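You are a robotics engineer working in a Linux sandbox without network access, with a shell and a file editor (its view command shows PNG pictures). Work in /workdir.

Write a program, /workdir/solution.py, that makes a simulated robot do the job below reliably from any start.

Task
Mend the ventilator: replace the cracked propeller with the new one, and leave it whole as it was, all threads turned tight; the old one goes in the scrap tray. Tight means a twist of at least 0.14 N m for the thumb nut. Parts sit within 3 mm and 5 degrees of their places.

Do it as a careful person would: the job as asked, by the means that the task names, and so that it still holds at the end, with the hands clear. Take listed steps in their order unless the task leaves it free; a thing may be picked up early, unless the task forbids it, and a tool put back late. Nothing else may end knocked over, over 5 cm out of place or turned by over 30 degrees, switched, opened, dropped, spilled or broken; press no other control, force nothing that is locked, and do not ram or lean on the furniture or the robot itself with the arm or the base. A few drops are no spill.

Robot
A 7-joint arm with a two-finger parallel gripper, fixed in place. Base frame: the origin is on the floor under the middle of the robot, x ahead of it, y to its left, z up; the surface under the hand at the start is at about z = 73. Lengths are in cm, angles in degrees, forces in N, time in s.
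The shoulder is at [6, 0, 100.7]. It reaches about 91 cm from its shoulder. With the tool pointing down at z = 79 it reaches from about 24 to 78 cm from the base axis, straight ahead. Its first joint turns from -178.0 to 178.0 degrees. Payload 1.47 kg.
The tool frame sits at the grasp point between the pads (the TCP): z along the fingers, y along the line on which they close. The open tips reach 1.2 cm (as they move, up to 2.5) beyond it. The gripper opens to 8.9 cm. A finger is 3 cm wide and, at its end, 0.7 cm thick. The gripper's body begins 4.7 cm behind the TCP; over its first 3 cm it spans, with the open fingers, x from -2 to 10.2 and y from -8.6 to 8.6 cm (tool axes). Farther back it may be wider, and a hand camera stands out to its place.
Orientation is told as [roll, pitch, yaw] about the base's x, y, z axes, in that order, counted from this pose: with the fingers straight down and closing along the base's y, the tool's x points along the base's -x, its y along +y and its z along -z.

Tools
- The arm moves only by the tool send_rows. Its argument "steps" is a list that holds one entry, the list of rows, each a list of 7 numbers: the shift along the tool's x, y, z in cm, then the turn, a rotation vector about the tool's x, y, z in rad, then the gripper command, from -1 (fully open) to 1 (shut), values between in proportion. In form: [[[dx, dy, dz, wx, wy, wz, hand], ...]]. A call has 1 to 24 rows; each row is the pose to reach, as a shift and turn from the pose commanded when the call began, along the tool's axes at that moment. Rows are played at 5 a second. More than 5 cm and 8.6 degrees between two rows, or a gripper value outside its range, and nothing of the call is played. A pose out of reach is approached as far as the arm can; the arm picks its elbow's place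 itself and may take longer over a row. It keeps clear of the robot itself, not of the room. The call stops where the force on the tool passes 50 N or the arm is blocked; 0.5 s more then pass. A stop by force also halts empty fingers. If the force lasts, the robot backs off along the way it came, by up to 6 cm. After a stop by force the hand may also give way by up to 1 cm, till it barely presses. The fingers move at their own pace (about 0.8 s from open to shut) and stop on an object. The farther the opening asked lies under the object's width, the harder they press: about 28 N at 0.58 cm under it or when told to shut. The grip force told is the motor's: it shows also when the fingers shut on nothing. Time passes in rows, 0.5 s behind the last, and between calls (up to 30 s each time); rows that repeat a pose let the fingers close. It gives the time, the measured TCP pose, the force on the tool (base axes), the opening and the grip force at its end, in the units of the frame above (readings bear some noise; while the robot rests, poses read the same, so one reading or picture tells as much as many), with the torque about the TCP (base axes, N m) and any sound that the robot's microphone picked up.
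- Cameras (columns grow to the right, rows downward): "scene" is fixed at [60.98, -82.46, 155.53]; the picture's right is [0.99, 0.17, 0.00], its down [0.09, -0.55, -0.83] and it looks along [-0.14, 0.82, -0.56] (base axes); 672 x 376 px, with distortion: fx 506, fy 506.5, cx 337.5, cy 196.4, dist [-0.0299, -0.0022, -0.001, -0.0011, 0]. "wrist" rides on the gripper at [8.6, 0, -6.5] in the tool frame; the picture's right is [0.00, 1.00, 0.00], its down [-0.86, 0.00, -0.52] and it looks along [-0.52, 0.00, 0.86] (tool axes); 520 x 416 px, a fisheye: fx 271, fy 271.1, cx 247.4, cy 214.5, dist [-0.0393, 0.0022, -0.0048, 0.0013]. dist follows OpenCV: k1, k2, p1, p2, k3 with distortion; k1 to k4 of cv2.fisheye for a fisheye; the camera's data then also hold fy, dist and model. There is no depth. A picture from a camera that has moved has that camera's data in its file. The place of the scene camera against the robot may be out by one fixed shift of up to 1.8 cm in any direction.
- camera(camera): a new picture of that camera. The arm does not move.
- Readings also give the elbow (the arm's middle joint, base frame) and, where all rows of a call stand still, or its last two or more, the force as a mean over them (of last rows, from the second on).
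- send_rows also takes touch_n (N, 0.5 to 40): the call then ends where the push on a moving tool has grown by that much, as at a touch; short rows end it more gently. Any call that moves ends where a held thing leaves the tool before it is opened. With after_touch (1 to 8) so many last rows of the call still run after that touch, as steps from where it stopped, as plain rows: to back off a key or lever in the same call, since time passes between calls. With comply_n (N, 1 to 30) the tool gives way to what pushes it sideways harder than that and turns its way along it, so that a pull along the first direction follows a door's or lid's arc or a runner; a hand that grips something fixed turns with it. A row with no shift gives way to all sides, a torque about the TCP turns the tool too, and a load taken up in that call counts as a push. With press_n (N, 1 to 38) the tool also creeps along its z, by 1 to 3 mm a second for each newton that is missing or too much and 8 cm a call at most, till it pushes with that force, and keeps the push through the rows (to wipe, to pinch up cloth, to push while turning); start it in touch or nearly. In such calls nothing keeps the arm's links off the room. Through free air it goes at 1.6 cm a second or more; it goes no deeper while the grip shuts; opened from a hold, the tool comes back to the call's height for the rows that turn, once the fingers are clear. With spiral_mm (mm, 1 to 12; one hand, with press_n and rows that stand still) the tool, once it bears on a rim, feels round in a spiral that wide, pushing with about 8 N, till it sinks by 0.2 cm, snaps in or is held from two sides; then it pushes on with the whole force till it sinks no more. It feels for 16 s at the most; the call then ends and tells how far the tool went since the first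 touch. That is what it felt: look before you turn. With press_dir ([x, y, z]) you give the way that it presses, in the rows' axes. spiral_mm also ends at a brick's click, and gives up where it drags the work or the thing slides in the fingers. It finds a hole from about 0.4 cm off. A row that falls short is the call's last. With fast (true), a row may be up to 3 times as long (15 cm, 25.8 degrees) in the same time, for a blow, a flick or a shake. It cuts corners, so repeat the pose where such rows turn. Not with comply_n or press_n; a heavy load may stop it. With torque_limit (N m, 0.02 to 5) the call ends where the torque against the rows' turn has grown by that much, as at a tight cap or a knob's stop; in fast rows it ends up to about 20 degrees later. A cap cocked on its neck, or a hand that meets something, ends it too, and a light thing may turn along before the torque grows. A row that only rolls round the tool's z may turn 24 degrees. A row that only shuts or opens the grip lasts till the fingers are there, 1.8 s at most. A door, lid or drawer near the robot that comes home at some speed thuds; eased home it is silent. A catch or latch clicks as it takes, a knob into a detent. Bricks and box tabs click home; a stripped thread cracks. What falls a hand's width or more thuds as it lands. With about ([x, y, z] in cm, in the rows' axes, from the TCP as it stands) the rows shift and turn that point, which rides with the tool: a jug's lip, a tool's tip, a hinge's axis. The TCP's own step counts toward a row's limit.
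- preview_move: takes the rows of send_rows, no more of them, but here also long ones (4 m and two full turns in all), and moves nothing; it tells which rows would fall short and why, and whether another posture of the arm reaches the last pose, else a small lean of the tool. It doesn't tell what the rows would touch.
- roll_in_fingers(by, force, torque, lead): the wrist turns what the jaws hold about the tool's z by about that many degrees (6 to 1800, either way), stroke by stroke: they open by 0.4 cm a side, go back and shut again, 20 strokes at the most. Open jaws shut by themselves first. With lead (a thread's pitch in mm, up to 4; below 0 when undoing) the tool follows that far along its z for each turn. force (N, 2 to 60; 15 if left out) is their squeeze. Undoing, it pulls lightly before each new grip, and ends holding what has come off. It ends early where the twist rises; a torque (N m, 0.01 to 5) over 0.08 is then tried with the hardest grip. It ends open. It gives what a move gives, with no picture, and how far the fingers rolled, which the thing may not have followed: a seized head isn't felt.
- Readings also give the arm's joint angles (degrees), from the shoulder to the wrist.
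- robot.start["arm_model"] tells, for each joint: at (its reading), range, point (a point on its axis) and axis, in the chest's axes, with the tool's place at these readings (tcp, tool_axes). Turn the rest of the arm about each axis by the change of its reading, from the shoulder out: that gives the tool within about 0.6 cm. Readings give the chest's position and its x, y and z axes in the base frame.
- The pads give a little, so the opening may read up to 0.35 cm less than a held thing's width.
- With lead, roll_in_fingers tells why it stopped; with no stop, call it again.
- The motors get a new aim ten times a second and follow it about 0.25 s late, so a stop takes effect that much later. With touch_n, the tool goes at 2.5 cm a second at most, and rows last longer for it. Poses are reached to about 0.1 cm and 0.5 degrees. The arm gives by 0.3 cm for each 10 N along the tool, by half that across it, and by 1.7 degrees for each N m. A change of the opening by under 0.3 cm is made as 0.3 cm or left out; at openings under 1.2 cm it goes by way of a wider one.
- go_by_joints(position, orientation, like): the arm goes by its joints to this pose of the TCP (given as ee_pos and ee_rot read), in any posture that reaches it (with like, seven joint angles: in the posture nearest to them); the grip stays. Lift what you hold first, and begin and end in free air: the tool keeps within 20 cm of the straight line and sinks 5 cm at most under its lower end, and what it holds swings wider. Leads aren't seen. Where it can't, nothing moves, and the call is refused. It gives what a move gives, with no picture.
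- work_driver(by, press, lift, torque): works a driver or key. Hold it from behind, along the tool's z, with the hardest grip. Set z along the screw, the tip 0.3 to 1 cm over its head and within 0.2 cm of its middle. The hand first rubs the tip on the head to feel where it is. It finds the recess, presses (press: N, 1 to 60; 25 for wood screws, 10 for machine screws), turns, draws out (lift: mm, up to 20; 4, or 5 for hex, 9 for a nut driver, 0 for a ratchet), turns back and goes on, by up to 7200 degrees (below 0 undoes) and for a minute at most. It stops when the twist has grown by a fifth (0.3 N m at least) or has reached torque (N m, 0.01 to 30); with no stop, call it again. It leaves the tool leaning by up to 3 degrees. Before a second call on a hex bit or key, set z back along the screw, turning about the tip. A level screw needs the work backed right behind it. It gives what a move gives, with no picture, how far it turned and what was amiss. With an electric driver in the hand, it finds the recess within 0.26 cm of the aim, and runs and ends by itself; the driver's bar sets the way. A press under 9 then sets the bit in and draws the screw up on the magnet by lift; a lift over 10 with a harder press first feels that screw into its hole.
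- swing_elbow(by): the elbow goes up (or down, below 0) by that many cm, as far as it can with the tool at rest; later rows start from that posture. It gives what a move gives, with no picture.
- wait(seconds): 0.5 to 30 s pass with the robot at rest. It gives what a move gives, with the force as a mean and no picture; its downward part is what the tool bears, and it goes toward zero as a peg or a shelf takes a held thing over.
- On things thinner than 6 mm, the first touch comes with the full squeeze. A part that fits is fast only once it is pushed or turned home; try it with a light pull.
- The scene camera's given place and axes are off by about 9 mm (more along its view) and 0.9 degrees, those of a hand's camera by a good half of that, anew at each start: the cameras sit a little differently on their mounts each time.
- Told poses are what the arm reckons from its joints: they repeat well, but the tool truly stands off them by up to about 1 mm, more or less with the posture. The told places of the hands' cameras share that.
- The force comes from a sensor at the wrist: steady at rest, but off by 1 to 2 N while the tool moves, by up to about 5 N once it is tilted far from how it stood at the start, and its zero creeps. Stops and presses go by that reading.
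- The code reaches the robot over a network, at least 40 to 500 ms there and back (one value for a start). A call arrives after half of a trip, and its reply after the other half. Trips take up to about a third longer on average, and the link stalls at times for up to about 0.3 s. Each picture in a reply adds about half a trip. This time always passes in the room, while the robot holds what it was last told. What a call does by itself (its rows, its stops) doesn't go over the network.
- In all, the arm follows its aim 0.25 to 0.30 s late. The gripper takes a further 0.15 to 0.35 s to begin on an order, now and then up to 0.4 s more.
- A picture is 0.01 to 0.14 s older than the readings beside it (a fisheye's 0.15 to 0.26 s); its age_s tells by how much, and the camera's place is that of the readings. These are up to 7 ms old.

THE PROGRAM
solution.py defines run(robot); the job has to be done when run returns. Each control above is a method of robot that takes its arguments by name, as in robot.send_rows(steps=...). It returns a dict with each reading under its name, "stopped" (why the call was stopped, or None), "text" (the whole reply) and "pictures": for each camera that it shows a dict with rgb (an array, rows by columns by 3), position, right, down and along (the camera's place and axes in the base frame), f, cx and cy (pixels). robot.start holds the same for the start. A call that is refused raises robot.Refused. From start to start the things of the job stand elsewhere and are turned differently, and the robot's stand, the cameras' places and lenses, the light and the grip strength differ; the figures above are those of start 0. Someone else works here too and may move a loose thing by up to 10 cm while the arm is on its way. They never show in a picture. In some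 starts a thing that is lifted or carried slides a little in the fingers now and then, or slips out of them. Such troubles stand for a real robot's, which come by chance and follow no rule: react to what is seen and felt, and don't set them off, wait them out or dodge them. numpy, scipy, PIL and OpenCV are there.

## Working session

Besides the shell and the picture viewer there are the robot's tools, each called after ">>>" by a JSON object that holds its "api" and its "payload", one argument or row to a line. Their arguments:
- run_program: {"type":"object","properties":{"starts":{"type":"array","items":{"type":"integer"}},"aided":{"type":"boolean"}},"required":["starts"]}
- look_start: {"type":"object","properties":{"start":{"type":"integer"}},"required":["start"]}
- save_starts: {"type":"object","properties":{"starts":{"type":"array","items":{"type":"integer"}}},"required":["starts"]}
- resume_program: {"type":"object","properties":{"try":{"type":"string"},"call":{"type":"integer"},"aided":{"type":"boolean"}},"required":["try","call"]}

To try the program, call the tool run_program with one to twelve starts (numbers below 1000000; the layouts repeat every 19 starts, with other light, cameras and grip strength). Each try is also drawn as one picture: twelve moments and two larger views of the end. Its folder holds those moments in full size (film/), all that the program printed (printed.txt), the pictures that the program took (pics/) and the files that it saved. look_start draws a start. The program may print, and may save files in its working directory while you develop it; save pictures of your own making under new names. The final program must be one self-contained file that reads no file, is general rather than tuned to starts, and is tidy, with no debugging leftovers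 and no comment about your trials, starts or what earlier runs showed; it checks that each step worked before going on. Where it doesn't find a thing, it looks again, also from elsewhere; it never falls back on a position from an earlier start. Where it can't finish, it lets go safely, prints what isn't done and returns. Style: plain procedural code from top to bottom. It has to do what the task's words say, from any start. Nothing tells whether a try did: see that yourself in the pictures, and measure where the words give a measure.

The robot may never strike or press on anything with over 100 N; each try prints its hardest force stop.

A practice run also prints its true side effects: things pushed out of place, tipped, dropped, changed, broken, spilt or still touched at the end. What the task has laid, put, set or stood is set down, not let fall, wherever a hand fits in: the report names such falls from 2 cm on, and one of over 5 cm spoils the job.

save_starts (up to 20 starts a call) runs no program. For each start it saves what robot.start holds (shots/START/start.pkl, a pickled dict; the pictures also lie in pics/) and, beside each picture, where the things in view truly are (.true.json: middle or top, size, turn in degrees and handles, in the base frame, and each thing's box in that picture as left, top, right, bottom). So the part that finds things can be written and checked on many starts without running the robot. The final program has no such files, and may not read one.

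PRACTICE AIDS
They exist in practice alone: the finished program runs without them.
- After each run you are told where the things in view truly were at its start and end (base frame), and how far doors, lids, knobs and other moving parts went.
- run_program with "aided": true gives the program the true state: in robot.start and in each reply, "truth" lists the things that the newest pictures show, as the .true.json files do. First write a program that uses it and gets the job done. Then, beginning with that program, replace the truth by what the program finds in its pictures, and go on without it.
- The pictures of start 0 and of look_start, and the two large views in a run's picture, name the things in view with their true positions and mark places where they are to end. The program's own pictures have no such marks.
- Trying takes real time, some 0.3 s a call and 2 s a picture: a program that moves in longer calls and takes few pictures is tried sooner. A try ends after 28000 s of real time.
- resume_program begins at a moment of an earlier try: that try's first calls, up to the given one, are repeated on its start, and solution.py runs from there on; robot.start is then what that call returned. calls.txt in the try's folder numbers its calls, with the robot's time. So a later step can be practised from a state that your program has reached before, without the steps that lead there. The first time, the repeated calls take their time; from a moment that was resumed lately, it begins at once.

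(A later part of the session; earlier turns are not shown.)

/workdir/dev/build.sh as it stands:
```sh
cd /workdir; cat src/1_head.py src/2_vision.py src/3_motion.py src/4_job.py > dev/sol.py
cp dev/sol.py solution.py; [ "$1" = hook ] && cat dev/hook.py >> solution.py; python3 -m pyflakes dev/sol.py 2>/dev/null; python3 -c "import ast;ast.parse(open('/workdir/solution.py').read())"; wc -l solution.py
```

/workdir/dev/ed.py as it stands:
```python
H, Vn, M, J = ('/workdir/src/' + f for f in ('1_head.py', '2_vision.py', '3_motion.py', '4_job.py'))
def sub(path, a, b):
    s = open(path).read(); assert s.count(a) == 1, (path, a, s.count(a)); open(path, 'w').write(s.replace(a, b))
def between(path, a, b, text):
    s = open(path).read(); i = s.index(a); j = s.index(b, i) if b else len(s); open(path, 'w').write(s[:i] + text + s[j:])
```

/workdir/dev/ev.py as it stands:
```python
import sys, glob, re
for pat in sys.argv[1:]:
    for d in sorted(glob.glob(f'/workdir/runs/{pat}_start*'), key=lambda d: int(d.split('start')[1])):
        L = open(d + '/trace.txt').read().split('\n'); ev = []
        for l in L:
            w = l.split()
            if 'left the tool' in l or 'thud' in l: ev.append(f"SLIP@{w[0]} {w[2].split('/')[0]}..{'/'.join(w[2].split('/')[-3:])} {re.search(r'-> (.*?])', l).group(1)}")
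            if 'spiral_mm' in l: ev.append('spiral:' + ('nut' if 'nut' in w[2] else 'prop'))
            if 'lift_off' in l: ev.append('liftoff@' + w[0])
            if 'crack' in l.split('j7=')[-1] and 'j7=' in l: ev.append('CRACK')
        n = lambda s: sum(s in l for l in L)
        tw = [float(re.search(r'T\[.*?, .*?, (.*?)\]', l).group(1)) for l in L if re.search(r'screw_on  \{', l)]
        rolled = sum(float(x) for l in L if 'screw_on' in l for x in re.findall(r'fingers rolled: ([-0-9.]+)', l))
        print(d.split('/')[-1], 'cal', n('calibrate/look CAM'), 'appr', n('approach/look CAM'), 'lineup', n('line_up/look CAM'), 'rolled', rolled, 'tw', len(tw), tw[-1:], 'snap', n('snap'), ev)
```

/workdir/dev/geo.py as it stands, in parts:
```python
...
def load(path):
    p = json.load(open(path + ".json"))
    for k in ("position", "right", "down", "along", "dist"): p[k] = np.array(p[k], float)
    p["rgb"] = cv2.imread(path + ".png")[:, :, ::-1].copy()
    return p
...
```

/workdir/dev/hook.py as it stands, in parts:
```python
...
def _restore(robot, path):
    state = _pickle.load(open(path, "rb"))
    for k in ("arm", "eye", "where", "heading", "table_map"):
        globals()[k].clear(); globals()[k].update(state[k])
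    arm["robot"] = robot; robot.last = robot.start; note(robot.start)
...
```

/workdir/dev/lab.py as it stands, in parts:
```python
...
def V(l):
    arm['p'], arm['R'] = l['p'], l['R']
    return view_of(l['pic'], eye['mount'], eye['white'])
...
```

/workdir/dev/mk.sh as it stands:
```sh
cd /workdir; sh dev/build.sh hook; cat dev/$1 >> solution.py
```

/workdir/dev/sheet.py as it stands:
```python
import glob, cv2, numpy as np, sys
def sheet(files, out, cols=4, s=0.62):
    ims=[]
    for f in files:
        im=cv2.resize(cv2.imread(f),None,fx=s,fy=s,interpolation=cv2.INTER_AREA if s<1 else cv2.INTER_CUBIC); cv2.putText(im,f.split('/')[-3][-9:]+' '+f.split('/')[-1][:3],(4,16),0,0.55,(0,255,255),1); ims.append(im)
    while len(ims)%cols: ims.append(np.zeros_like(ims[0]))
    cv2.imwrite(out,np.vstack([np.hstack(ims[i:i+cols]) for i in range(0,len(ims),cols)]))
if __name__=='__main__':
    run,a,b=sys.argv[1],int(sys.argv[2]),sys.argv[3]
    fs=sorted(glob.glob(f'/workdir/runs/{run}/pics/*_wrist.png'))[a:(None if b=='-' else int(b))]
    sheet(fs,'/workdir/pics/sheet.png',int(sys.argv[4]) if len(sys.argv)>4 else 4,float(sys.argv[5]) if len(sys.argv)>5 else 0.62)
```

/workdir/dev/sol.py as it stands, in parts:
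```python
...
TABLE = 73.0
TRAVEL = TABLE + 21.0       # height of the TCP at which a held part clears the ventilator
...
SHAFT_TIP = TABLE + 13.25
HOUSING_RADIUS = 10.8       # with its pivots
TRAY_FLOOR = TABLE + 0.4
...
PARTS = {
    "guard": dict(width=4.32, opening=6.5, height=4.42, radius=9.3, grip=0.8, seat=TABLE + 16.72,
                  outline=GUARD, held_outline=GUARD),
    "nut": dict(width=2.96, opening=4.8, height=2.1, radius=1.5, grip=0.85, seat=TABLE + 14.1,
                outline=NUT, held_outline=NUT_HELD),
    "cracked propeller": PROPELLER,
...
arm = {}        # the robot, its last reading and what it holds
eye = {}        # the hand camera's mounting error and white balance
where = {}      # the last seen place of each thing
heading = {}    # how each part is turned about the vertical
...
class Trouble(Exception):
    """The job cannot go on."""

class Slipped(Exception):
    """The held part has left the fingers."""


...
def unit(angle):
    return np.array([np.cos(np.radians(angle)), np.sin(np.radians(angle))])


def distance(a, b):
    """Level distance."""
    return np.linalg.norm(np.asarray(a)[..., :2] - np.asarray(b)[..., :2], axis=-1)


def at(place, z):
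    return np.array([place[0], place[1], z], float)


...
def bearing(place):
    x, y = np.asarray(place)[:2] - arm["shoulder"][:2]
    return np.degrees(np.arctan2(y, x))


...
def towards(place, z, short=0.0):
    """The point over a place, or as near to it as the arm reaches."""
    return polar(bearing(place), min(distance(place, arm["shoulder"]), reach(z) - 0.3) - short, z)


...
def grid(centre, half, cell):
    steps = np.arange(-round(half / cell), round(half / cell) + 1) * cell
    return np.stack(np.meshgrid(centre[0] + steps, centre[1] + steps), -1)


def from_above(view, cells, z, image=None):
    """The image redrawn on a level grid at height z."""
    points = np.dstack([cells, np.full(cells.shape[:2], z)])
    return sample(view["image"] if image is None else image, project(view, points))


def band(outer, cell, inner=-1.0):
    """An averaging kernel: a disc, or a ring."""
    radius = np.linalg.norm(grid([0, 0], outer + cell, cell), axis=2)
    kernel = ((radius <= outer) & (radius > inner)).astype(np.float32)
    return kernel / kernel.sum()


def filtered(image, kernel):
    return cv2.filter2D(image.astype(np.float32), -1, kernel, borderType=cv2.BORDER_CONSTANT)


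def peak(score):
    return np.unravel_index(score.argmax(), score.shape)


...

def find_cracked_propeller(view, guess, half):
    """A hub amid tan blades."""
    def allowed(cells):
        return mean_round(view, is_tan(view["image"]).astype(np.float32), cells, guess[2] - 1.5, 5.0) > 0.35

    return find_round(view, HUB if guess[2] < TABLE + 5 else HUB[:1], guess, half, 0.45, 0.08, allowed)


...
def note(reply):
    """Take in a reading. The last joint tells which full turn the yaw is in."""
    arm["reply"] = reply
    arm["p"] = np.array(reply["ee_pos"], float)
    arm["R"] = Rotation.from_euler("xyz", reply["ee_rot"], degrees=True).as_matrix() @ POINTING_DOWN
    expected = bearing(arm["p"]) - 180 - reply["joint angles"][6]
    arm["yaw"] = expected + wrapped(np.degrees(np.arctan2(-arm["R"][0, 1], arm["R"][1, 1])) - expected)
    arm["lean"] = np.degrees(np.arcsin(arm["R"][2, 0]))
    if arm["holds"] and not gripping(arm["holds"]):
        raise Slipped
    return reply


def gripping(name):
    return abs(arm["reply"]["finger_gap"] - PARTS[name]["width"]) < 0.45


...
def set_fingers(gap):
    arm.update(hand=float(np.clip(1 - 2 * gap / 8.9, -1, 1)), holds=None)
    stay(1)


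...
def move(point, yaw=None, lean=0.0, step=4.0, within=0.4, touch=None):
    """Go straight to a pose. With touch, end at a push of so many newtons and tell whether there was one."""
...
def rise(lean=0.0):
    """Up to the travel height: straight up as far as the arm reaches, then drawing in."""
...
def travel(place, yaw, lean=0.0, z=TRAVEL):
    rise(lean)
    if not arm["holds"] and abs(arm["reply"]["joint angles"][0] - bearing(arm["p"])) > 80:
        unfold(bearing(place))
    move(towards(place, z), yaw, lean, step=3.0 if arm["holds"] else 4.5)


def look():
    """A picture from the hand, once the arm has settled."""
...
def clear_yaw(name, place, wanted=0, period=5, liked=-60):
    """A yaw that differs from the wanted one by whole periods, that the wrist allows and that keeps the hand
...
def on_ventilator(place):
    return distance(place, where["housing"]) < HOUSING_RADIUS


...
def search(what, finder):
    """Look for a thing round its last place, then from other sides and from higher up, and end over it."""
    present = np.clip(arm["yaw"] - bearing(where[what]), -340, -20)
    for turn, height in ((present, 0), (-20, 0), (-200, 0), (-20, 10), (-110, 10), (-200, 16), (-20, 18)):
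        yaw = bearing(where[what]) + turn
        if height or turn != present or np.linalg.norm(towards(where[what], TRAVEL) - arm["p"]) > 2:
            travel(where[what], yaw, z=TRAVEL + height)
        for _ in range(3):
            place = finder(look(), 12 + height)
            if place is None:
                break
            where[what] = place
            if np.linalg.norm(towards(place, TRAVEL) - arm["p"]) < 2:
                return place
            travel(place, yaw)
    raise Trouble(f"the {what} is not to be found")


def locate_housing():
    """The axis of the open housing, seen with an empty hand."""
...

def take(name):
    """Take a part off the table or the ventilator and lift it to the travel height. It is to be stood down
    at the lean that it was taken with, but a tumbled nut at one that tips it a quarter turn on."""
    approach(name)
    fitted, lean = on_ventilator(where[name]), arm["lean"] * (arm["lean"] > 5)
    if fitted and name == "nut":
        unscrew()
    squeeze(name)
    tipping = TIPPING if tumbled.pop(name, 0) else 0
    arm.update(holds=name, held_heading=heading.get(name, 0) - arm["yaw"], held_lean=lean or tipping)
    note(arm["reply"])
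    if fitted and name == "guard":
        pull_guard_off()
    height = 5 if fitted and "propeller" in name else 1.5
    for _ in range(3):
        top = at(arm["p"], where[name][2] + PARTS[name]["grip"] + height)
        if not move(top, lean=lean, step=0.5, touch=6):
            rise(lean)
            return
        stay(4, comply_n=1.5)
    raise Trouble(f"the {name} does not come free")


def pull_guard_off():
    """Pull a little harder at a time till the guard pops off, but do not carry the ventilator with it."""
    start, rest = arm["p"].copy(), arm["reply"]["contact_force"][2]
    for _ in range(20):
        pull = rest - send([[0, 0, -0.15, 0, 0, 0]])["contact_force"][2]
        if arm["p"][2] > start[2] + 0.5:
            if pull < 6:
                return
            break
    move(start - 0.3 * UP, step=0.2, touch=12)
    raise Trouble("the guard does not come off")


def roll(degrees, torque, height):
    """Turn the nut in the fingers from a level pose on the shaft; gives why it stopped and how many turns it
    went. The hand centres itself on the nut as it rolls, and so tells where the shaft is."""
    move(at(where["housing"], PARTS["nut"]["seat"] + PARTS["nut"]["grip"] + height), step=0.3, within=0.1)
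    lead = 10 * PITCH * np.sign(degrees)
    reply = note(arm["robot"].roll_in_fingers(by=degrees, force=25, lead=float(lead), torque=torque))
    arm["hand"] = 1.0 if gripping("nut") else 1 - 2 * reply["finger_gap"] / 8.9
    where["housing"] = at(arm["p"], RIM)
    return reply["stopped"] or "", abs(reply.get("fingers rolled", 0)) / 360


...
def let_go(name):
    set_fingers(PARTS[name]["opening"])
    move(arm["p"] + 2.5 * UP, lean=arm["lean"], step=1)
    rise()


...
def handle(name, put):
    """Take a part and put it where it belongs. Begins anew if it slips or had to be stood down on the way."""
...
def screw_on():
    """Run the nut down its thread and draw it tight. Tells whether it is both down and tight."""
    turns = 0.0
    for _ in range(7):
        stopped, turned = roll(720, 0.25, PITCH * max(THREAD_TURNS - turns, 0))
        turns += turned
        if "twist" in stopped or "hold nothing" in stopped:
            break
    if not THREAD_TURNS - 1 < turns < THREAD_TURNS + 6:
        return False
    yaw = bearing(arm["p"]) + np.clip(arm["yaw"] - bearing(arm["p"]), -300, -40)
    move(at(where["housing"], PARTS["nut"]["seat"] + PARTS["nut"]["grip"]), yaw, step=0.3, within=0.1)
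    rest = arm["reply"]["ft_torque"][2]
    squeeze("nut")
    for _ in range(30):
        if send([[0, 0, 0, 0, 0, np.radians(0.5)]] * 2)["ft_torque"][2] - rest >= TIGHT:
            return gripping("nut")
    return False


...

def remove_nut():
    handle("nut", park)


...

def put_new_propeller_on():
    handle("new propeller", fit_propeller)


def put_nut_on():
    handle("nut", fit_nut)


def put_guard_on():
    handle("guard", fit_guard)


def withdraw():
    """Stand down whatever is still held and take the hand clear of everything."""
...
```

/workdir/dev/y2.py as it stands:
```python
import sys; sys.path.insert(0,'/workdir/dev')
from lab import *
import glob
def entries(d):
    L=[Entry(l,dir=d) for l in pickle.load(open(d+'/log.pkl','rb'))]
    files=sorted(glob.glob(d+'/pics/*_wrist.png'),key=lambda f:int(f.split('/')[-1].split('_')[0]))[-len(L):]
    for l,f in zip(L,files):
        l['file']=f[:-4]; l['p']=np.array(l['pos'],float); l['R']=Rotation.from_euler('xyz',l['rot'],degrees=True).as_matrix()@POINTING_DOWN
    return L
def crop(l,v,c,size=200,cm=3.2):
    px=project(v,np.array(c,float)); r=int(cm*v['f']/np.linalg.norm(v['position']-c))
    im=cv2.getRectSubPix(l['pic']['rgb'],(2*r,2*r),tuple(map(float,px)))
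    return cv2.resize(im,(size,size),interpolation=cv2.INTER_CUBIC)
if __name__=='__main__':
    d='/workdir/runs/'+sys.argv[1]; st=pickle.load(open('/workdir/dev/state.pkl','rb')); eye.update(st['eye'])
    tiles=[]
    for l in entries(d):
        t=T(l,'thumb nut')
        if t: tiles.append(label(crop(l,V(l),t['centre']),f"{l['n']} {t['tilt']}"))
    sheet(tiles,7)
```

```bash
cd /workdir; python3 dev/sheet.py 044_start208 -4 - 2 1.2; echo '{"run":"042_start208","r":3.0,"a":-100}' > dev/param.json
```

```text
(no output)
```

View /workdir/pics/sheet.png

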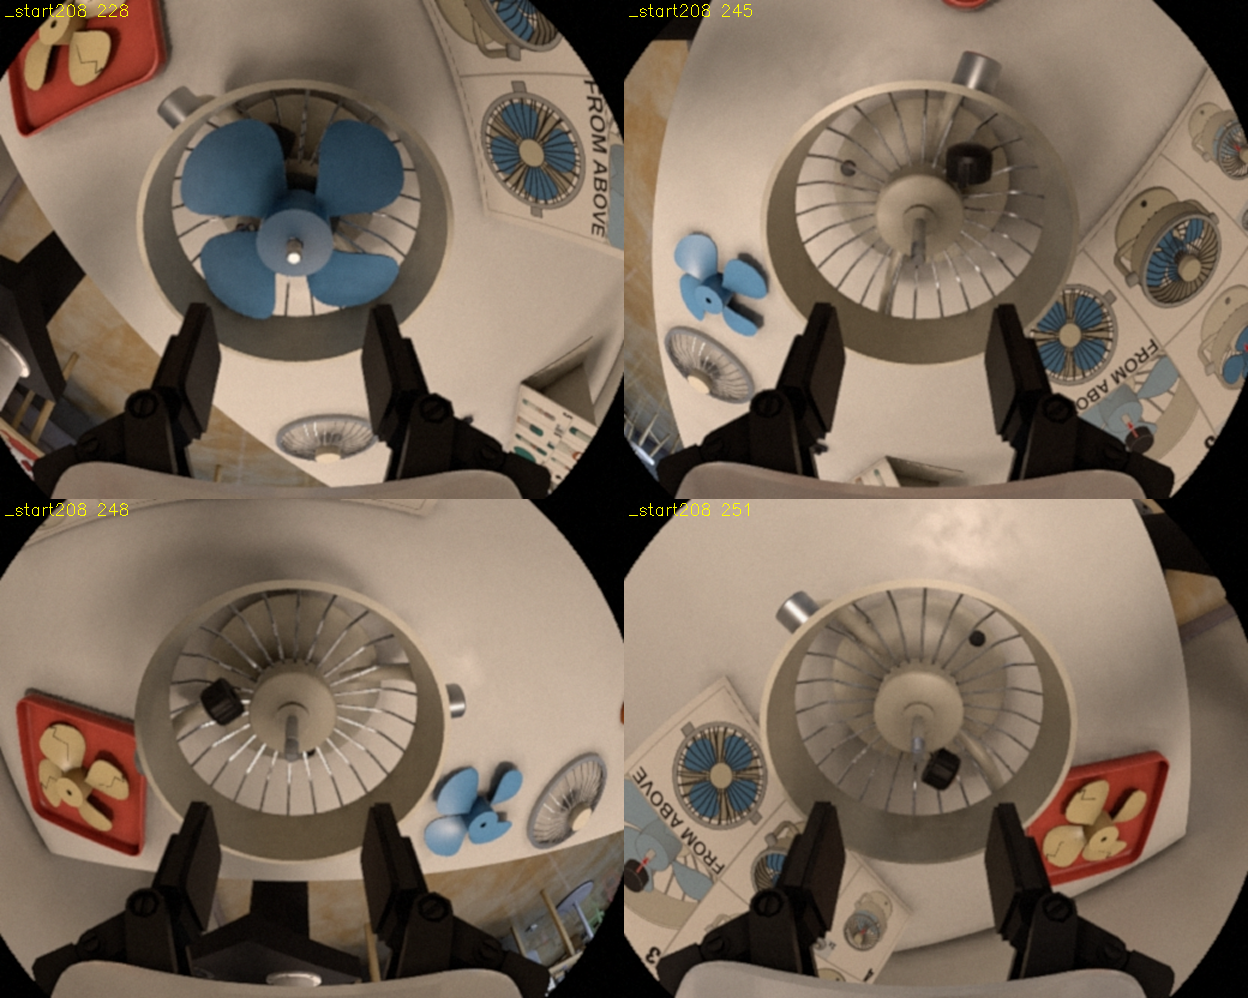

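>>> {"api": "resume_program", "payload": {
  "try": "042_start208",
  "call": 186,
  "aided": true
}}

```text
start 208: the program ran to its end; ended at 543 s after 32 calls; force stops 0; side effects: none; picture: runs/045_start208/film.png
truly, at the start (base frame, cm): ventilator middle [54.2, 47.9, 79.6], turned -33.0 degrees; new propeller middle [69.1, 24.6, 74.6], turned 38.0 degrees; thumb nut middle [54.2, 47.9, 86.1], turned -33.0 degrees; wire guard middle [54.2, 47.9, 87.5], turned -33.0 degrees; cracked propeller middle [54.2, 47.9, 83.4], turned -33.0 degrees; scrap top [28.3, 58.9, 73.4], turned -64.0 degrees
truly, at the end (base frame, cm): ventilator middle [54.2, 47.9, 79.6], turned -33.0 degrees; new propeller middle [59.4, 20.8, 74.6], turned 83.0 degrees; thumb nut middle [49.8, 46.6, 80.0], turned 93.0 degrees; wire guard middle [73.3, 5.6, 75.2], turned -42.0 degrees; cracked propeller middle [27.9, 58.9, 75.0], turned 38.0 degrees; scrap top [28.3, 58.9, 73.4], turned -64.0 degrees; ventilator leaflet middle [66.7, 73.4, 86.3], turned -49.0 degrees; scrap tray middle [28.3, 58.9, 74.2], turned -64.0 degrees
nut [49.8 46.6 80. ] r 4.65 angle -163.0 yaw 93.0 tilt 172
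nut [49.8 46.6 80. ] r 4.64 angle -163.0 yaw 93.0 tilt 172
nut [49.8 46.6 80. ] r 4.64 angle -163.0 yaw 93.0 tilt 172
nut [49.8 46.6 80. ] r 4.64 angle -163.0 yaw 93.0 tilt 172
```

```bash
cd /workdir; cp -r src old/src_041; cd dev; python3 - <<'E'
from ed import *
sub(H, '''HOUSING_RADIUS = 10.8''', '''GRILLE = TABLE + 6.0        # the rear grille round the motor, inside the housing
HOUSING_RADIUS = 10.8''')
sub(H, '''class Slipped(Exception):''', '''class Missing(Trouble):
    """A thing is nowhere to be seen."""


class Slipped(Exception):''')
sub(Vn, '''def find_cracked_propeller(''', '''def find_fallen_nut(view, axis):
    """The black nut on the rear grille of the bare housing, or None."""
    cell = 0.1
    cells = grid(axis, 10, cell)
    light = from_above(view, cells, GRILLE + 1.3).mean(2) + 0.05
    score = 1 - filtered(light, band(1.3, cell)) / filtered(light, band(2.6, cell, 2.0))
    score *= np.abs(distance(cells, axis) - 5.2) < 1.8
    return at(cells[peak(score)], GRILLE + PARTS["nut"]["height"]) if score.max() > 0.45 else None


def find_cracked_propeller(''')
sub(M, '''not gripping(arm["holds"]):''', '''not gripping(arm["held_width"]):''')
sub(M, '''def gripping(name):
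    return abs(arm["reply"]["finger_gap"] - PARTS[name]["width"]) < 0.45''', '''def gripping(width):
    return abs(arm["reply"]["finger_gap"] - width) < 0.45''')
sub(J, '''raise Trouble(f"the {what} is not to be found")''', '''raise Missing(f"the {what} is not to be found")''')
sub(J, '''1.0 if gripping("nut") else''', '''1.0 if gripping(PARTS["nut"]["width"]) else''')
sub(J, '''return gripping("nut")''', '''return gripping(PARTS["nut"]["width"])''')
sub(J, '''    arm.update(holds=name, held_heading=heading.get(name, 0) - arm["yaw"], held_lean=lean or tipping)
    note(arm["reply"])
''', '''    hold(name, PARTS[name]["width"], lean or tipping)
''')
sub(J, '''def take(name):''', '''def hold(name, width, lean):
    """Book a part as held, and see that it is."""
    arm.update(holds=name, held_width=width, held_heading=heading.get(name, 0) - arm["yaw"], held_lean=lean)
    note(arm["reply"])


def take(name):''')
sub(J, '''def pull_guard_off():''', '''def take_fallen_nut():
    """Take the nut off the rear grille, however it lies, with the fingers between the motor and the wall."""
    part = PARTS["nut"]
    set_fingers(part["opening"])
    axis = locate_housing()
    x, y, _ = search("nut", lambda view, _: find_fallen_nut(view, axis)) - axis
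    side = np.degrees(np.arctan2(y, x))
    spot, z = axis[:2] + 4.8 * unit(side), where["nut"][2] + part["grip"]
    travel(spot, clear_yaw("nut", axis, side, 180))
    if not move(towards(spot, z + 2.8), step=0.5, within=0.1, touch=5):
        move(towards(spot, z), step=0.3, touch=3)
    set_fingers(part["height"] - 0.85)
    hold("nut", np.clip(arm["reply"]["finger_gap"], part["height"], part["width"] + 0.4), 0)
    rise()


def pull_guard_off():''')
sub(J, '''            take(name)
            if (put''', '''            if name == "nut" and [other for other in PARTS if on_ventilator(where[other])] == [name]:
                take_fallen_nut()
            else:
                take(name)
            if (put''')
sub(J, '''def remove_nut():
    handle("nut", park)
''', '''def handle_nut(put):
    """Tells whether the nut got to its place. One that is nowhere to be seen is sought under the blades later."""
    try:
        handle("nut", put)
    except Missing as reason:
        if arm["holds"]:
            raise
        print(f"Looked round, but {reason}; the propeller has to come off.")
        where["nut"] = at(where["housing"], GRILLE + PARTS["nut"]["height"])
        return False
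    return True


def remove_nut():
    handle_nut(park)
''')
sub(J, '''def put_new_propeller_on():
''', '''def put_new_propeller_on():
    if on_ventilator(where["nut"]):
        handle("nut", park)
''')
sub(J, '''def put_nut_on():
    handle("nut", fit_nut)
''', '''def put_nut_on():
    for _ in range(3):
        if handle_nut(fit_nut):
            return
        handle("new propeller", park)
        put_new_propeller_on()
    raise Trouble("the nut could not be put in its place")
''')
E
cat > y19.py <<'E'
from y2 import *
for r in sys.argv[1:]:
    d=glob.glob('/workdir/runs/'+r+'*')[0]; src=d if os.path.exists(d+'/state_put_nut_on.pkl') and 0 else '/workdir/runs/042_start'+d.split('start')[1]
    st=pickle.load(open(src+'/state_put_nut_on.pkl','rb')); eye.update(st['eye']); axis=st['where']['housing']
    for l in entries(d):
        t=T(l,'thumb nut')
        if distance(l['p'],axis)>8: continue
        v=V(l); cell=0.1; cells=grid(axis,10,cell); light=from_above(v,cells,GRILLE+1.3).mean(2)+0.05
        score=1-filtered(light,band(1.3,cell))/filtered(light,band(2.6,cell,2.0)); score*=np.abs(distance(cells,axis)-5.2)<1.8
        p=cells[peak(score)]; second=(score*(distance(cells,p)>3)).max()
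        print(r,l['n'],l['tag'][-50:],'score %.2f second %.2f'%(score.max(),second),'err',np.round(p-t['centre'][:2],2) if t else None)
E
cd /workdir; sh dev/build.sh hook; cd dev; sed -i '1s/.*/from y2 import *\nimport os/' y19.py; python3 y19.py 044 045; python3 y19.py 042_start200 042_start202 042_start208 | grep "scrap_cracked_propeller/locate_housing"
```

```text
1205 solution.py
044 4 _test/nut/look score 0.64 second 0.38 err [ 7.54 -0.62]
044 8 st/handle/take/approach/locate_housing/search/look score 0.36 second 0.28 err [1.44 0.78]
044 10 _test/handle/take/approach/locate/search/look score 0.36 second 0.28 err [1.44 0.78]
044 26 _test/nut/look score 0.67 second 0.22 err [ 0.44 -0.02]
044 29 _test/nut/look score 0.71 second 0.31 err [0.04 0.08]
044 32 _test/nut/look score 0.70 second 0.21 err [0.14 0.38]
045 4 _test/nut/look score 0.71 second 0.33 err [0.14 0.48]
045 8 st/handle/take/approach/locate_housing/search/look score 0.41 second 0.28 err [ 0.84 -1.22]
045 10 _test/handle/take/approach/locate/search/look score 0.42 second 0.28 err [ 0.94 -1.12]
045 26 _test/nut/look score 0.59 second 0.27 err [0.24 0.48]
045 29 _test/nut/look score 0.55 second 0.33 err [0.04 0.28]
045 32 _test/nut/look score 0.69 second 0.21 err [0.04 0.28]
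042_start200 105 scrap_cracked_propeller/locate_housing/search/look score 0.36 second 0.31 err [-8.81 20.99]
042_start200 137 scrap_cracked_propeller/locate_housing/search/look score 0.29 second 0.23 err [-9.61 24.19]
042_start202 107 scrap_cracked_propeller/locate_housing/search/look score 0.32 second 0.29 err [18.88  2.09]
042_start202 152 scrap_cracked_propeller/locate_housing/search/look score 0.27 second 0.21 err [19.48  5.49]
042_start208 102 scrap_cracked_propeller/locate_housing/search/look score 0.34 second 0.33 err [ 6.54 26.18]
042_start208 134 scrap_cracked_propeller/locate_housing/search/look score 0.22 second 0.20 err [ 3.14 24.08]
```

```bash
cd /workdir/dev; python3 - <<'E'
from ed import *
sub(J, '''        if arm["holds"]:
            raise
''', '')
E
cat > drv4.py <<'E'
def _test(robot):
    import json
    P = json.load(open("/workdir/dev/param.json"))
    _restore(robot, f"/workdir/runs/{P['run']}/state_{P['step']}.pkl")
    name = P["name"]
    arm.update(hand=1 - 2 * (PARTS[name]["width"] - 0.85) / 8.9, holds=None)
    def show():
        look(); t = [t for t in robot.truth or [] if name.split()[0] in t["name"]]
        if t:
            c = np.array(t[0]["centre"]); d = c[:2] - where["housing"][:2]
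            print(name, c, "r", np.linalg.norm(d).round(2), "angle", np.degrees(np.arctan2(d[1], d[0])).round(), "yaw", t[0]["yaw"], "tilt", t[0]["tilt"])
        else: print("unseen")
    move(at(where["housing"][:2] + P["r"] * unit(P["a"]), TRAVEL), bearing(where["housing"]) - 30)
    set_fingers(PARTS[name]["opening"]); show()
    where[name] = at(arm["p"], where[name][2] if distance(arm["p"], where[name]) < 3 else TABLE)
    let_go(name)
    try:
        for step in P["then"]: globals()[step]()
        print("done")
    except Trouble as e: print("Trouble", e)
    withdraw()
E
cd ..; sh dev/mk.sh drv4.py; echo '{"run":"042_start208","step":"put_nut_on","name":"nut","r":3.0,"a":-100,"then":["put_nut_on"]}' > dev/param.json
```

```text
1203 solution.py
```

>>> {"api": "resume_program", "payload": {
  "try": "042_start208",
  "call": 186,
  "aided": true
}}

```text
start 208: the program ran to its end; ended at 1111 s after 262 calls; force stops 0; side effects: none; picture: runs/046_start208/film.png
truly, at the start (base frame, cm): ventilator middle [54.2, 47.9, 79.6], turned -33.0 degrees; new propeller middle [69.1, 24.6, 74.6], turned 38.0 degrees; thumb nut middle [54.2, 47.9, 86.1], turned -33.0 degrees; wire guard middle [54.2, 47.9, 87.5], turned -33.0 degrees; cracked propeller middle [54.2, 47.9, 83.4], turned -33.0 degrees; scrap top [28.3, 58.9, 73.4], turned -64.0 degrees
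truly, at the end (base frame, cm): ventilator middle [54.2, 47.9, 79.6], turned -33.0 degrees; new propeller middle [54.1, 47.9, 83.4], turned 51.0 degrees; thumb nut middle [54.2, 47.9, 86.1], turned 119.0 degrees; wire guard middle [73.3, 5.6, 75.2], turned -42.0 degrees; cracked propeller middle [27.9, 58.9, 75.0], turned 38.0 degrees; scrap top [28.3, 58.9, 73.4], turned -64.0 degrees
nut [49.8 46.6 80. ] r 4.65 angle -163.0 yaw 93.0 tilt 172
Looked round, but the nut is not to be found; the propeller has to come off.
The new propeller is not in the fingers; looking for it.
done
```

```bash
cd /workdir; grep -n "take_fallen_nut" runs/046_start208/trace.txt | sed 's/put_new_propeller_on\///; s/ventilator \[[^;]*;//' | cut -c1-270; python3 dev/ev.py 046; python3 - <<'E'
import pickle
for l in pickle.load(open('/workdir/runs/046_start208/log.pkl','rb')):
    t=[t for t in l['truth'] or [] if t['name']=='thumb nut']
    if t: print(l['n'],l['tag'][-45:],t[0]['centre'],t[0]['tilt'])
E
echo '{"run":"042_start208","step":"put_nut_on","name":"nut","r":6.5,"a":-120,"then":["put_nut_on"]}' > dev/param.json
```

```text
71:69 t603.6 step/handle/take_fallen_nut/set_fingers/stay  {'n': 1, 'd': [0.0, 0.0, 0.0]} -> [54.1, 23.62, 94.1] [0.0, -0.1, -35.1] F[0.19, 0.16, -0.46] T[-0.02, 0.05, -0.01] g4.81 e128 j7=-118.4 J[25, 14, 1]b26 
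72:70 t606.0 handle/take_fallen_nut/locate_housing/search/travel/move  {'n': 7, 'd': [13.88, 20.01, 0.08]} -> [54.16, 48.0, 94.05] [0.1, 0.1, -35.0] F[-0.2, 0.0, -0.3] T[-0.01, -0.02, 0.0] g4.81 e116 j7=-98.7 J[42, 48, 5]b45 
73:71 t607.3 step/handle/take_fallen_nut/locate_housing/search/look wait {'seconds': 0.5} -> [54.14, 48.0, 94.05] [0.1, 0.1, -35.0] F[0.15, 0.16, -0.54] T[-0.02, 0.04, 0.0] g4.81 e116 j7=-98.7 J[42, 48, 5]b45 
74:72 step/handle/take_fallen_nut/locate_housing/search/look CAM  new [54.1, 23.7, 74.6] 87.0 0; thumb [49.8, 46.6, 80.0] 93.0 172; wire [73.3, 5.6, 75.2] -42.0 0; cracked [27.9, 58.9, 75.0] 38.0 0; ventilator [66.7, 73.4, 86.3] -49.0 0; scrap [28.3, 58.9, 74.2] -64.0 0
75:73 t609.2 put_nut_on/step/handle/take_fallen_nut/search/look wait {'seconds': 0.5} -> [54.14, 48.0, 94.04] [0.1, 0.1, -35.0] F[0.15, 0.16, -0.55] T[-0.03, 0.04, 0.0] g4.81 e116 j7=-98.7 J[42, 48, 5]b45 
76:74 put_nut_on/step/handle/take_fallen_nut/search/look CAM  new [54.1, 23.7, 74.6] 87.0 0; thumb [49.8, 46.6, 80.0] 93.0 172; wire [73.3, 5.6, 75.2] -42.0 0; cracked [27.9, 58.9, 75.0] 38.0 0; ventilator [66.7, 73.4, 86.3] -49.0 0; scrap [28.3, 58.9, 74.2] -64.0 0
77:75 t611.1 handle/take_fallen_nut/search/travel/move  {'n': 3, 'd': [3.05, -3.37, 0.04]} -> [49.78, 46.99, 94.06] [0.1, 0.1, -35.0] F[0.2, 0.3, -0.4] T[-0.05, 0.04, 0.0] g4.81 e121 j7=-96.1 J[43, 36, 6]b47 
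78:76 t612.4 put_nut_on/step/handle/take_fallen_nut/search/look wait {'seconds': 0.5} -> [49.76, 46.98, 93.98] [0.1, 0.1, -35.0] F[0.11, 0.35, -0.51] T[-0.04, 0.03, 0.0] g4.81 e121 j7=-96.1 J[43, 36, 6]b47 
79:77 put_nut_on/step/handle/take_fallen_nut/search/look CAM  new [54.1, 23.7, 74.6] 87.0 0; thumb [49.8, 46.6, 80.0] 93.0 172; wire [73.3, 5.6, 75.2] -42.0 0; cracked [27.9, 58.9, 75.0] 38.0 0; scrap [28.3, 58.9, 74.2] -64.0 0; ventilator [66.7, 73.4, 86.3] -49.0 0
80:78 t614.3 handle/take_fallen_nut/search/travel/move  {'n': 3, 'd': [-8.36, 2.65, -0.03]} -> [58.15, 44.36, 93.96] [0.0, 0.2, -35.0] F[0.2, 0.2, -0.9] T[-0.03, 0.05, -0.01] g4.81 e115 j7=-103.2 J[38, 50, 5]b40 
81:79 t615.6 put_nut_on/step/handle/take_fallen_nut/search/look wait {'seconds': 0.5} -> [58.14, 44.37, 93.98] [0.1, 0.1, -35.0] F[0.13, 0.19, -0.61] T[-0.03, 0.04, 0.0] g4.81 e115 j7=-103.1 J[38, 50, 5]b40 
82:80 put_nut_on/step/handle/take_fallen_nut/search/look CAM  new [54.1, 23.7, 74.6] 87.0 0; thumb [49.8, 46.6, 80.0] 93.0 172; wire [73.3, 5.6, 75.2] -42.0 0; cracked [27.9, 58.9, 75.0] 38.0 0; ventilator [66.7, 73.4, 86.3] -49.0 0; scrap [28.3, 58.9, 74.2] -64.0 0
83:81 t617.7 handle/take_fallen_nut/search/travel/move  {'n': 3, 'd': [8.23, -2.43, -0.01]} -> [49.92, 47.11, 93.97] [-0.2, -0.2, -34.8] F[-0.2, 0.1, -0.5] T[-0.02, -0.02, 0.0] g4.81 e121 j7=-95.8 J[42, 37, 7]b47 
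84:82 t620.3 handle/take_fallen_nut/search/travel/move  {'n': 9, 'd': [-0.08, 0.04, -0.03]} -> [50.07, 47.12, 94.01] [0.0, 0.0, 26.9] F[0.2, 0.4, -0.6] T[-0.06, 0.05, 0.0] g4.81 e121 j7=-154.8 J[37, 38, 16]b47 
85:83 t621.6 put_nut_on/step/handle/take_fallen_nut/search/look wait {'seconds': 0.5} -> [50.07, 47.12, 94.01] [0.0, 0.0, 26.8] F[0.18, 0.28, -0.57] T[-0.04, 0.04, 0.0] g4.81 e121 j7=-154.7 J[37, 38, 16]b47 
86:84 put_nut_on/step/handle/take_fallen_nut/search/look CAM  new [54.1, 23.7, 74.6] 87.0 0; thumb [49.8, 46.6, 80.0] 93.0 172; wire [73.3, 5.6, 75.2] -42.0 0; cracked [27.9, 58.9, 75.0] 38.0 0; scrap [28.3, 58.9, 74.2] -64.0 0; ventilator [66.7, 73.4, 86.3] -49.0 0
87:85 t623.5 step/handle/take_fallen_nut/travel/move  {'n': 3, 'd': [0.64, -0.26, 0.01]} -> [49.69, 46.52, 93.99] [0.1, 0.0, 17.1] F[0.0, 0.2, -0.3] T[-0.03, 0.02, 0.0] g4.81 e121 j7=-145.5 J[37, 36, 15]b47 
88:86 t628.4 put_nut_on/step/handle/take_fallen_nut/move  {'touch_n': 5, 'n': 20, 'd': [0.05, 0.08, 9.24]} -> [49.57, 46.63, 84.73] [0.1, 0.0, 17.1] F[0.1, 0.2, -0.5] T[-0.04, 0.02, 0.0] g4.81 e120 j7=-144.2 J[36, 40, 15]b47 
89:87 t631.4 put_nut_on/step/handle/take_fallen_nut/move  {'touch_n': 3, 'n': 11, 'd': [-0.03, -0.05, 2.78]} -> [49.59, 46.62, 81.99] [0.1, 0.0, 17.1] F[0.0, 0.2, -0.4] T[-0.03, 0.02, 0.0] g4.81 e119 j7=-143.8 J[36, 43, 14]b47 
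90:88 t633.1 step/handle/take_fallen_nut/set_fingers/stay  {'n': 1, 'd': [0.0, 0.0, 0.0]} -> [49.6, 46.63, 82.03] [0.1, 0.0, 17.1] F[-0.04, 0.04, -0.28] T[-0.04, 0.02, 0.0] g2.92 e119 j7=-143.8 J[36, 42, 14]b47 
91:89 t635.1 step/handle/take_fallen_nut/rise/move  {'n': 6, 'd': [0.0, 0.02, -11.97]} -> [49.57, 46.64, 94.02] [-0.3, -0.1, 17.2] F[-0.1, 0.2, -0.6] T[-0.02, 0.01, 0.0] g2.92 e121 j7=-145.4 J[38, 36, 14]b47 
046_start208 cal 0 appr 15 lineup 4 rolled 2113.0 tw 2 [0.32] snap 0 ['SLIP@46 _test..handle/take/move [54.21, 47.94, 90.72]']
4 _test/show/look [49.8, 46.6, 80.0] 172
11 ndle/take/approach/locate_housing/search/look [49.8, 46.6, 80.0] 172
14 e_nut/handle/take/approach/locate/search/look [49.8, 46.6, 80.0] 172
17 e_nut/handle/take/approach/locate/search/look [49.8, 46.6, 80.0] 172
21 e_nut/handle/take/approach/locate/search/look [49.8, 46.6, 80.0] 172
25 e_nut/handle/take/approach/locate/search/look [49.8, 46.6, 80.0] 172
28 e_nut/handle/take/approach/locate/search/look [49.8, 46.6, 80.0] 172
31 e_nut/handle/take/approach/locate/search/look [49.8, 46.6, 80.0] 172
35 e_nut/handle/take/approach/locate/search/look [49.8, 46.6, 80.0] 172
39 ndle/take/approach/locate_housing/search/look [49.8, 46.6, 80.0] 172
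41 ut_on/handle/take/approach/locate/search/look [49.8, 46.6, 80.0] 172
53 ndle/take/approach/locate_housing/search/look [49.8, 46.6, 80.0] 172
55 ut_on/handle/take/approach/locate/search/look [49.8, 46.6, 80.0] 172
72 le/take_fallen_nut/locate_housing/search/look [49.8, 46.6, 80.0] 172
74 opeller_on/handle/take_fallen_nut/search/look [49.8, 46.6, 80.0] 172
77 opeller_on/handle/take_fallen_nut/search/look [49.8, 46.6, 80.0] 172
80 opeller_on/handle/take_fallen_nut/search/look [49.8, 46.6, 80.0] 172
84 opeller_on/handle/take_fallen_nut/search/look [49.8, 46.6, 80.0] 172
100 er_on/handle/take/approach/locate/search/look [32.5, 39.7, 74.0] 180
104 ut_new_propeller_on/handle/take/approach/look [32.5, 39.7, 74.0] 180
107 ut_new_propeller_on/handle/take/approach/look [32.5, 39.7, 74.0] 180
110 ut_new_propeller_on/handle/take/approach/look [32.5, 39.7, 74.0] 180
116 dle/fit_propeller/slide_on_shaft/line_up/look [32.5, 39.7, 74.0] 180
119 dle/fit_propeller/slide_on_shaft/line_up/look [32.5, 39.7, 74.0] 180
127 ndle/fit_propeller/locate_housing/search/look [32.5, 39.7, 74.0] 180
129 er_on/handle/fit_propeller/locate/search/look [32.5, 39.7, 74.0] 180
133 e_nut/handle/take/approach/locate/search/look [32.5, 39.7, 74.0] 180
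138 t_nut_on/handle_nut/handle/take/approach/look [32.5, 39.7, 74.0] 180
141 t_nut_on/handle_nut/handle/take/approach/look [32.5, 39.7, 74.0] 180
144 t_nut_on/handle_nut/handle/take/approach/look [32.5, 39.7, 74.0] 180
188 /handle_nut/handle/locate_housing/search/look [59.3, 14.1, 74.5] 90
192 e_nut/handle/take/approach/locate/search/look [59.3, 14.1, 74.5] 90
197 t_nut_on/handle_nut/handle/take/approach/look [59.3, 14.1, 74.5] 90
200 t_nut_on/handle_nut/handle/take/approach/look [59.3, 14.1, 74.5] 90
203 t_nut_on/handle_nut/handle/take/approach/look [59.3, 14.1, 74.5] 90
216 /handle_nut/handle/locate_housing/search/look [59.5, 14.8, 74.0] 0
220 e_nut/handle/take/approach/locate/search/look [59.5, 14.8, 74.0] 0
225 t_nut_on/handle_nut/handle/take/approach/look [59.5, 14.8, 74.0] 0
228 t_nut_on/handle_nut/handle/take/approach/look [59.5, 14.8, 74.0] 0
231 t_nut_on/handle_nut/handle/take/approach/look [59.5, 14.8, 74.0] 0
237 ut/handle/fit_nut/slide_on_shaft/line_up/look [54.2, 47.9, 91.5] 1
240 ut/handle/fit_nut/slide_on_shaft/line_up/look [54.2, 47.9, 88.3] 1
259 nut/handle/fit_nut/locate_housing/search/look [54.2, 47.9, 86.1] 0
261 /handle_nut/handle/fit_nut/locate/search/look [54.2, 47.9, 86.1] 0
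```

>>> {"api": "resume_program", "payload": {
  "try": "042_start208",
  "call": 186,
  "aided": true
}}

```text
start 208: the program ran to its end; ended at 1048 s after 232 calls; force stops 0; side effects: none; picture: runs/047_start208/film.png
truly, at the start (base frame, cm): ventilator middle [54.2, 47.9, 79.6], turned -33.0 degrees; new propeller middle [69.1, 24.6, 74.6], turned 38.0 degrees; thumb nut middle [54.2, 47.9, 86.1], turned -33.0 degrees; wire guard middle [54.2, 47.9, 87.5], turned -33.0 degrees; cracked propeller middle [54.2, 47.9, 83.4], turned -33.0 degrees; scrap top [28.3, 58.9, 73.4], turned -64.0 degrees
truly, at the end (base frame, cm): ventilator middle [54.2, 47.9, 79.6], turned -33.0 degrees; new propeller middle [54.1, 47.9, 83.4], turned 51.0 degrees; thumb nut middle [54.2, 47.9, 86.1], turned -95.0 degrees; wire guard middle [73.3, 5.6, 75.2], turned -42.0 degrees; cracked propeller middle [27.9, 58.9, 75.0], turned 38.0 degrees; scrap top [28.3, 58.9, 73.4], turned -64.0 degrees
nut [51.2 52.  80.5] r 5.04 angle 127.0 yaw 35.0 tilt 81
Looked round, but the nut is not to be found; the propeller has to come off.
The nut is not in the fingers; looking for it.
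The nut is not in the fingers; looking for it.
done
```

```bash
cd /workdir; python3 dev/ev.py 047; grep -n "take_fallen_nut\|left the tool" runs/047_start208/trace.txt | grep -v "wait" | sed 's/put_new_propeller_on\///; s/ventilator \[[^;]*;//; s/; wire.*//' | cut -c1-250; cd dev; python3 y19.py 046 047 | grep fallen; python3 - <<'E'
import sys; sys.path.insert(0,'/workdir/dev')
from y2 import *
from sheet import sheet as sh
fs=[l['file']+'.png' for r in ('046','047') for l in entries(f'/workdir/runs/{r}_start208') if 'fallen_nut/search' in l['tag']]
sh(fs,'/workdir/pics/sheet.png',3,0.9)
E
```

```text
047_start208 cal 0 appr 15 lineup 4 rolled 2161.0 tw 2 [0.4] snap 0 ['SLIP@156 handle..line_up/travel/move [59.13, 15.79, 93.96]', 'SLIP@179 put_nut_on..take/rise/move [53.2, 25.44, 91.95]']
57:55 t583.0 step/handle/take_fallen_nut/set_fingers/stay  {'n': 1, 'd': [0.0, 0.0, 0.0]} -> [54.03, 23.71, 93.98] [0.0, 0.0, -35.0] F[0.12, 0.32, -0.52] T[-0.04, 0.03, 0.0] g4.75 e128 j7=-118.6 J[26, 14, 0]b26 
58:56 t585.4 handle/take_fallen_nut/locate_housing/search/travel/move  {'n': 7, 'd': [13.76, 19.97, -0.02]} -> [54.27, 47.99, 94.01] [0.0, -0.2, -35.0] F[0.4, 0.1, -0.6] T[-0.02, 0.06, 0.0] g4.75 e116 j7=-98.9 J[43, 48, 4]b45 
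60:58 step/handle/take_fallen_nut/locate_housing/search/look CAM  new [54.1, 23.6, 74.6] 86.0 0; thumb [50.2, 48.9, 80.4] -116.0 80
62:60 put_nut_on/step/handle/take_fallen_nut/search/look CAM  new [54.1, 23.6, 74.6] 86.0 0; thumb [50.2, 48.9, 80.4] -116.0 80
63:61 t590.4 handle/take_fallen_nut/search/travel/move  {'n': 2, 'd': [3.71, -1.28, 0.02]} -> [50.45, 49.02, 94.01] [0.1, -0.2, -35.0] F[0.4, 0.2, -0.7] T[-0.03, 0.06, 0.0] g4.75 e119 j7=-95.5 J[45, 42, 5]b48 
65:63 put_nut_on/step/handle/take_fallen_nut/search/look CAM  new [54.1, 23.6, 74.6] 86.0 0; thumb [50.2, 48.9, 80.4] -116.0 80
66:64 t593.8 step/handle/take_fallen_nut/travel/move  {'n': 4, 'd': [0.88, -0.39, -0.01]} -> [49.49, 49.21, 94.05] [0.4, 0.1, -14.7] F[0.2, 0.2, -0.8] T[-0.04, 0.04, -0.01] g4.75 e120 j7=-114.0 J[43, 40, 9]b49 
67:65 t598.8 put_nut_on/step/handle/take_fallen_nut/move  {'touch_n': 5, 'n': 20, 'd': [-0.07, -0.08, 9.3]} -> [49.54, 49.12, 84.73] [-0.2, -0.1, -14.8] F[0.2, 0.1, -0.3] T[-0.02, 0.05, -0.01] g4.75 e118 j7=-113.8 J[44, 44, 7]b48 
68:66 t602.0 put_nut_on/step/handle/take_fallen_nut/move  {'touch_n': 3, 'n': 11, 'd': [0.02, 0.07, 2.78]} -> [49.55, 49.22, 81.96] [-0.2, 0.0, -14.8] F[0.1, -0.3, -0.3] T[0.0, 0.01, -0.01] g4.75 e117 j7=-113.5 J[44, 46, 7]b48 stopped in row 11: the 
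69:67 t603.6 step/handle/take_fallen_nut/set_fingers/stay  {'n': 1, 'd': [0.0, 0.0, 0.0]} -> [49.55, 49.23, 81.98] [-0.2, 0.0, -14.8] F[0.05, 0.1, -0.24] T[-0.03, 0.01, 0.0] g3.08 e117 j7=-113.5 J[44, 46, 7]b48 
70:68 t605.7 step/handle/take_fallen_nut/rise/move  {'n': 6, 'd': [-0.0, -0.04, -12.02]} -> [49.57, 49.25, 94.06] [-0.2, 0.0, -14.8] F[0.2, 0.3, -0.4] T[-0.03, 0.04, -0.01] g3.08 e119 j7=-113.8 J[43, 41, 9]b48 
158:156 t767.6 handle/fit_nut/slide_on_shaft/line_up/travel/move  {'n': 13, 'd': [26.79, 19.66, 0.05]} -> [59.13, 15.79, 93.96] [-0.2, 0.1, -43.7] F[-0.1, 0.3, -0.5] T[-0.05, 0.01, -0.01] g2.19 e127 j7=-119.2 J[14, 18, 3]b17 heard: thud | stopped in 
181:179 t803.8 put_nut_on/handle_nut/handle/take/rise/move  {'n': 8, 'd': [-0.03, 0.03, -16.57]} -> [53.2, 25.44, 91.95] [-0.2, 0.3, -100.2] F[0.0, 0.1, -0.4] T[-0.01, 0.02, -0.01] g2.08 e128 j7=-51.4 J[26, 15, 2]b28 stopped in row 7: the held thing 
046 72 /handle/take_fallen_nut/locate_housing/search/look score 0.54 second 0.29 err [-0.06  0.48]
046 74 ew_propeller_on/handle/take_fallen_nut/search/look score 0.54 second 0.28 err [-0.16  0.38]
046 77 ew_propeller_on/handle/take_fallen_nut/search/look score 0.73 second 0.68 err [11.34  0.28]
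046 80 ew_propeller_on/handle/take_fallen_nut/search/look score 0.52 second 0.21 err [0.24 0.48]
046 84 ew_propeller_on/handle/take_fallen_nut/search/look score 0.71 second 0.27 err [-0.16 -0.02]
047 58 /handle/take_fallen_nut/locate_housing/search/look score 0.68 second 0.27 err [0.34 0.18]
047 60 ew_propeller_on/handle/take_fallen_nut/search/look score 0.67 second 0.25 err [0.34 0.18]
047 63 ew_propeller_on/handle/take_fallen_nut/search/look score 0.73 second 0.55 err [0.24 0.08]
```

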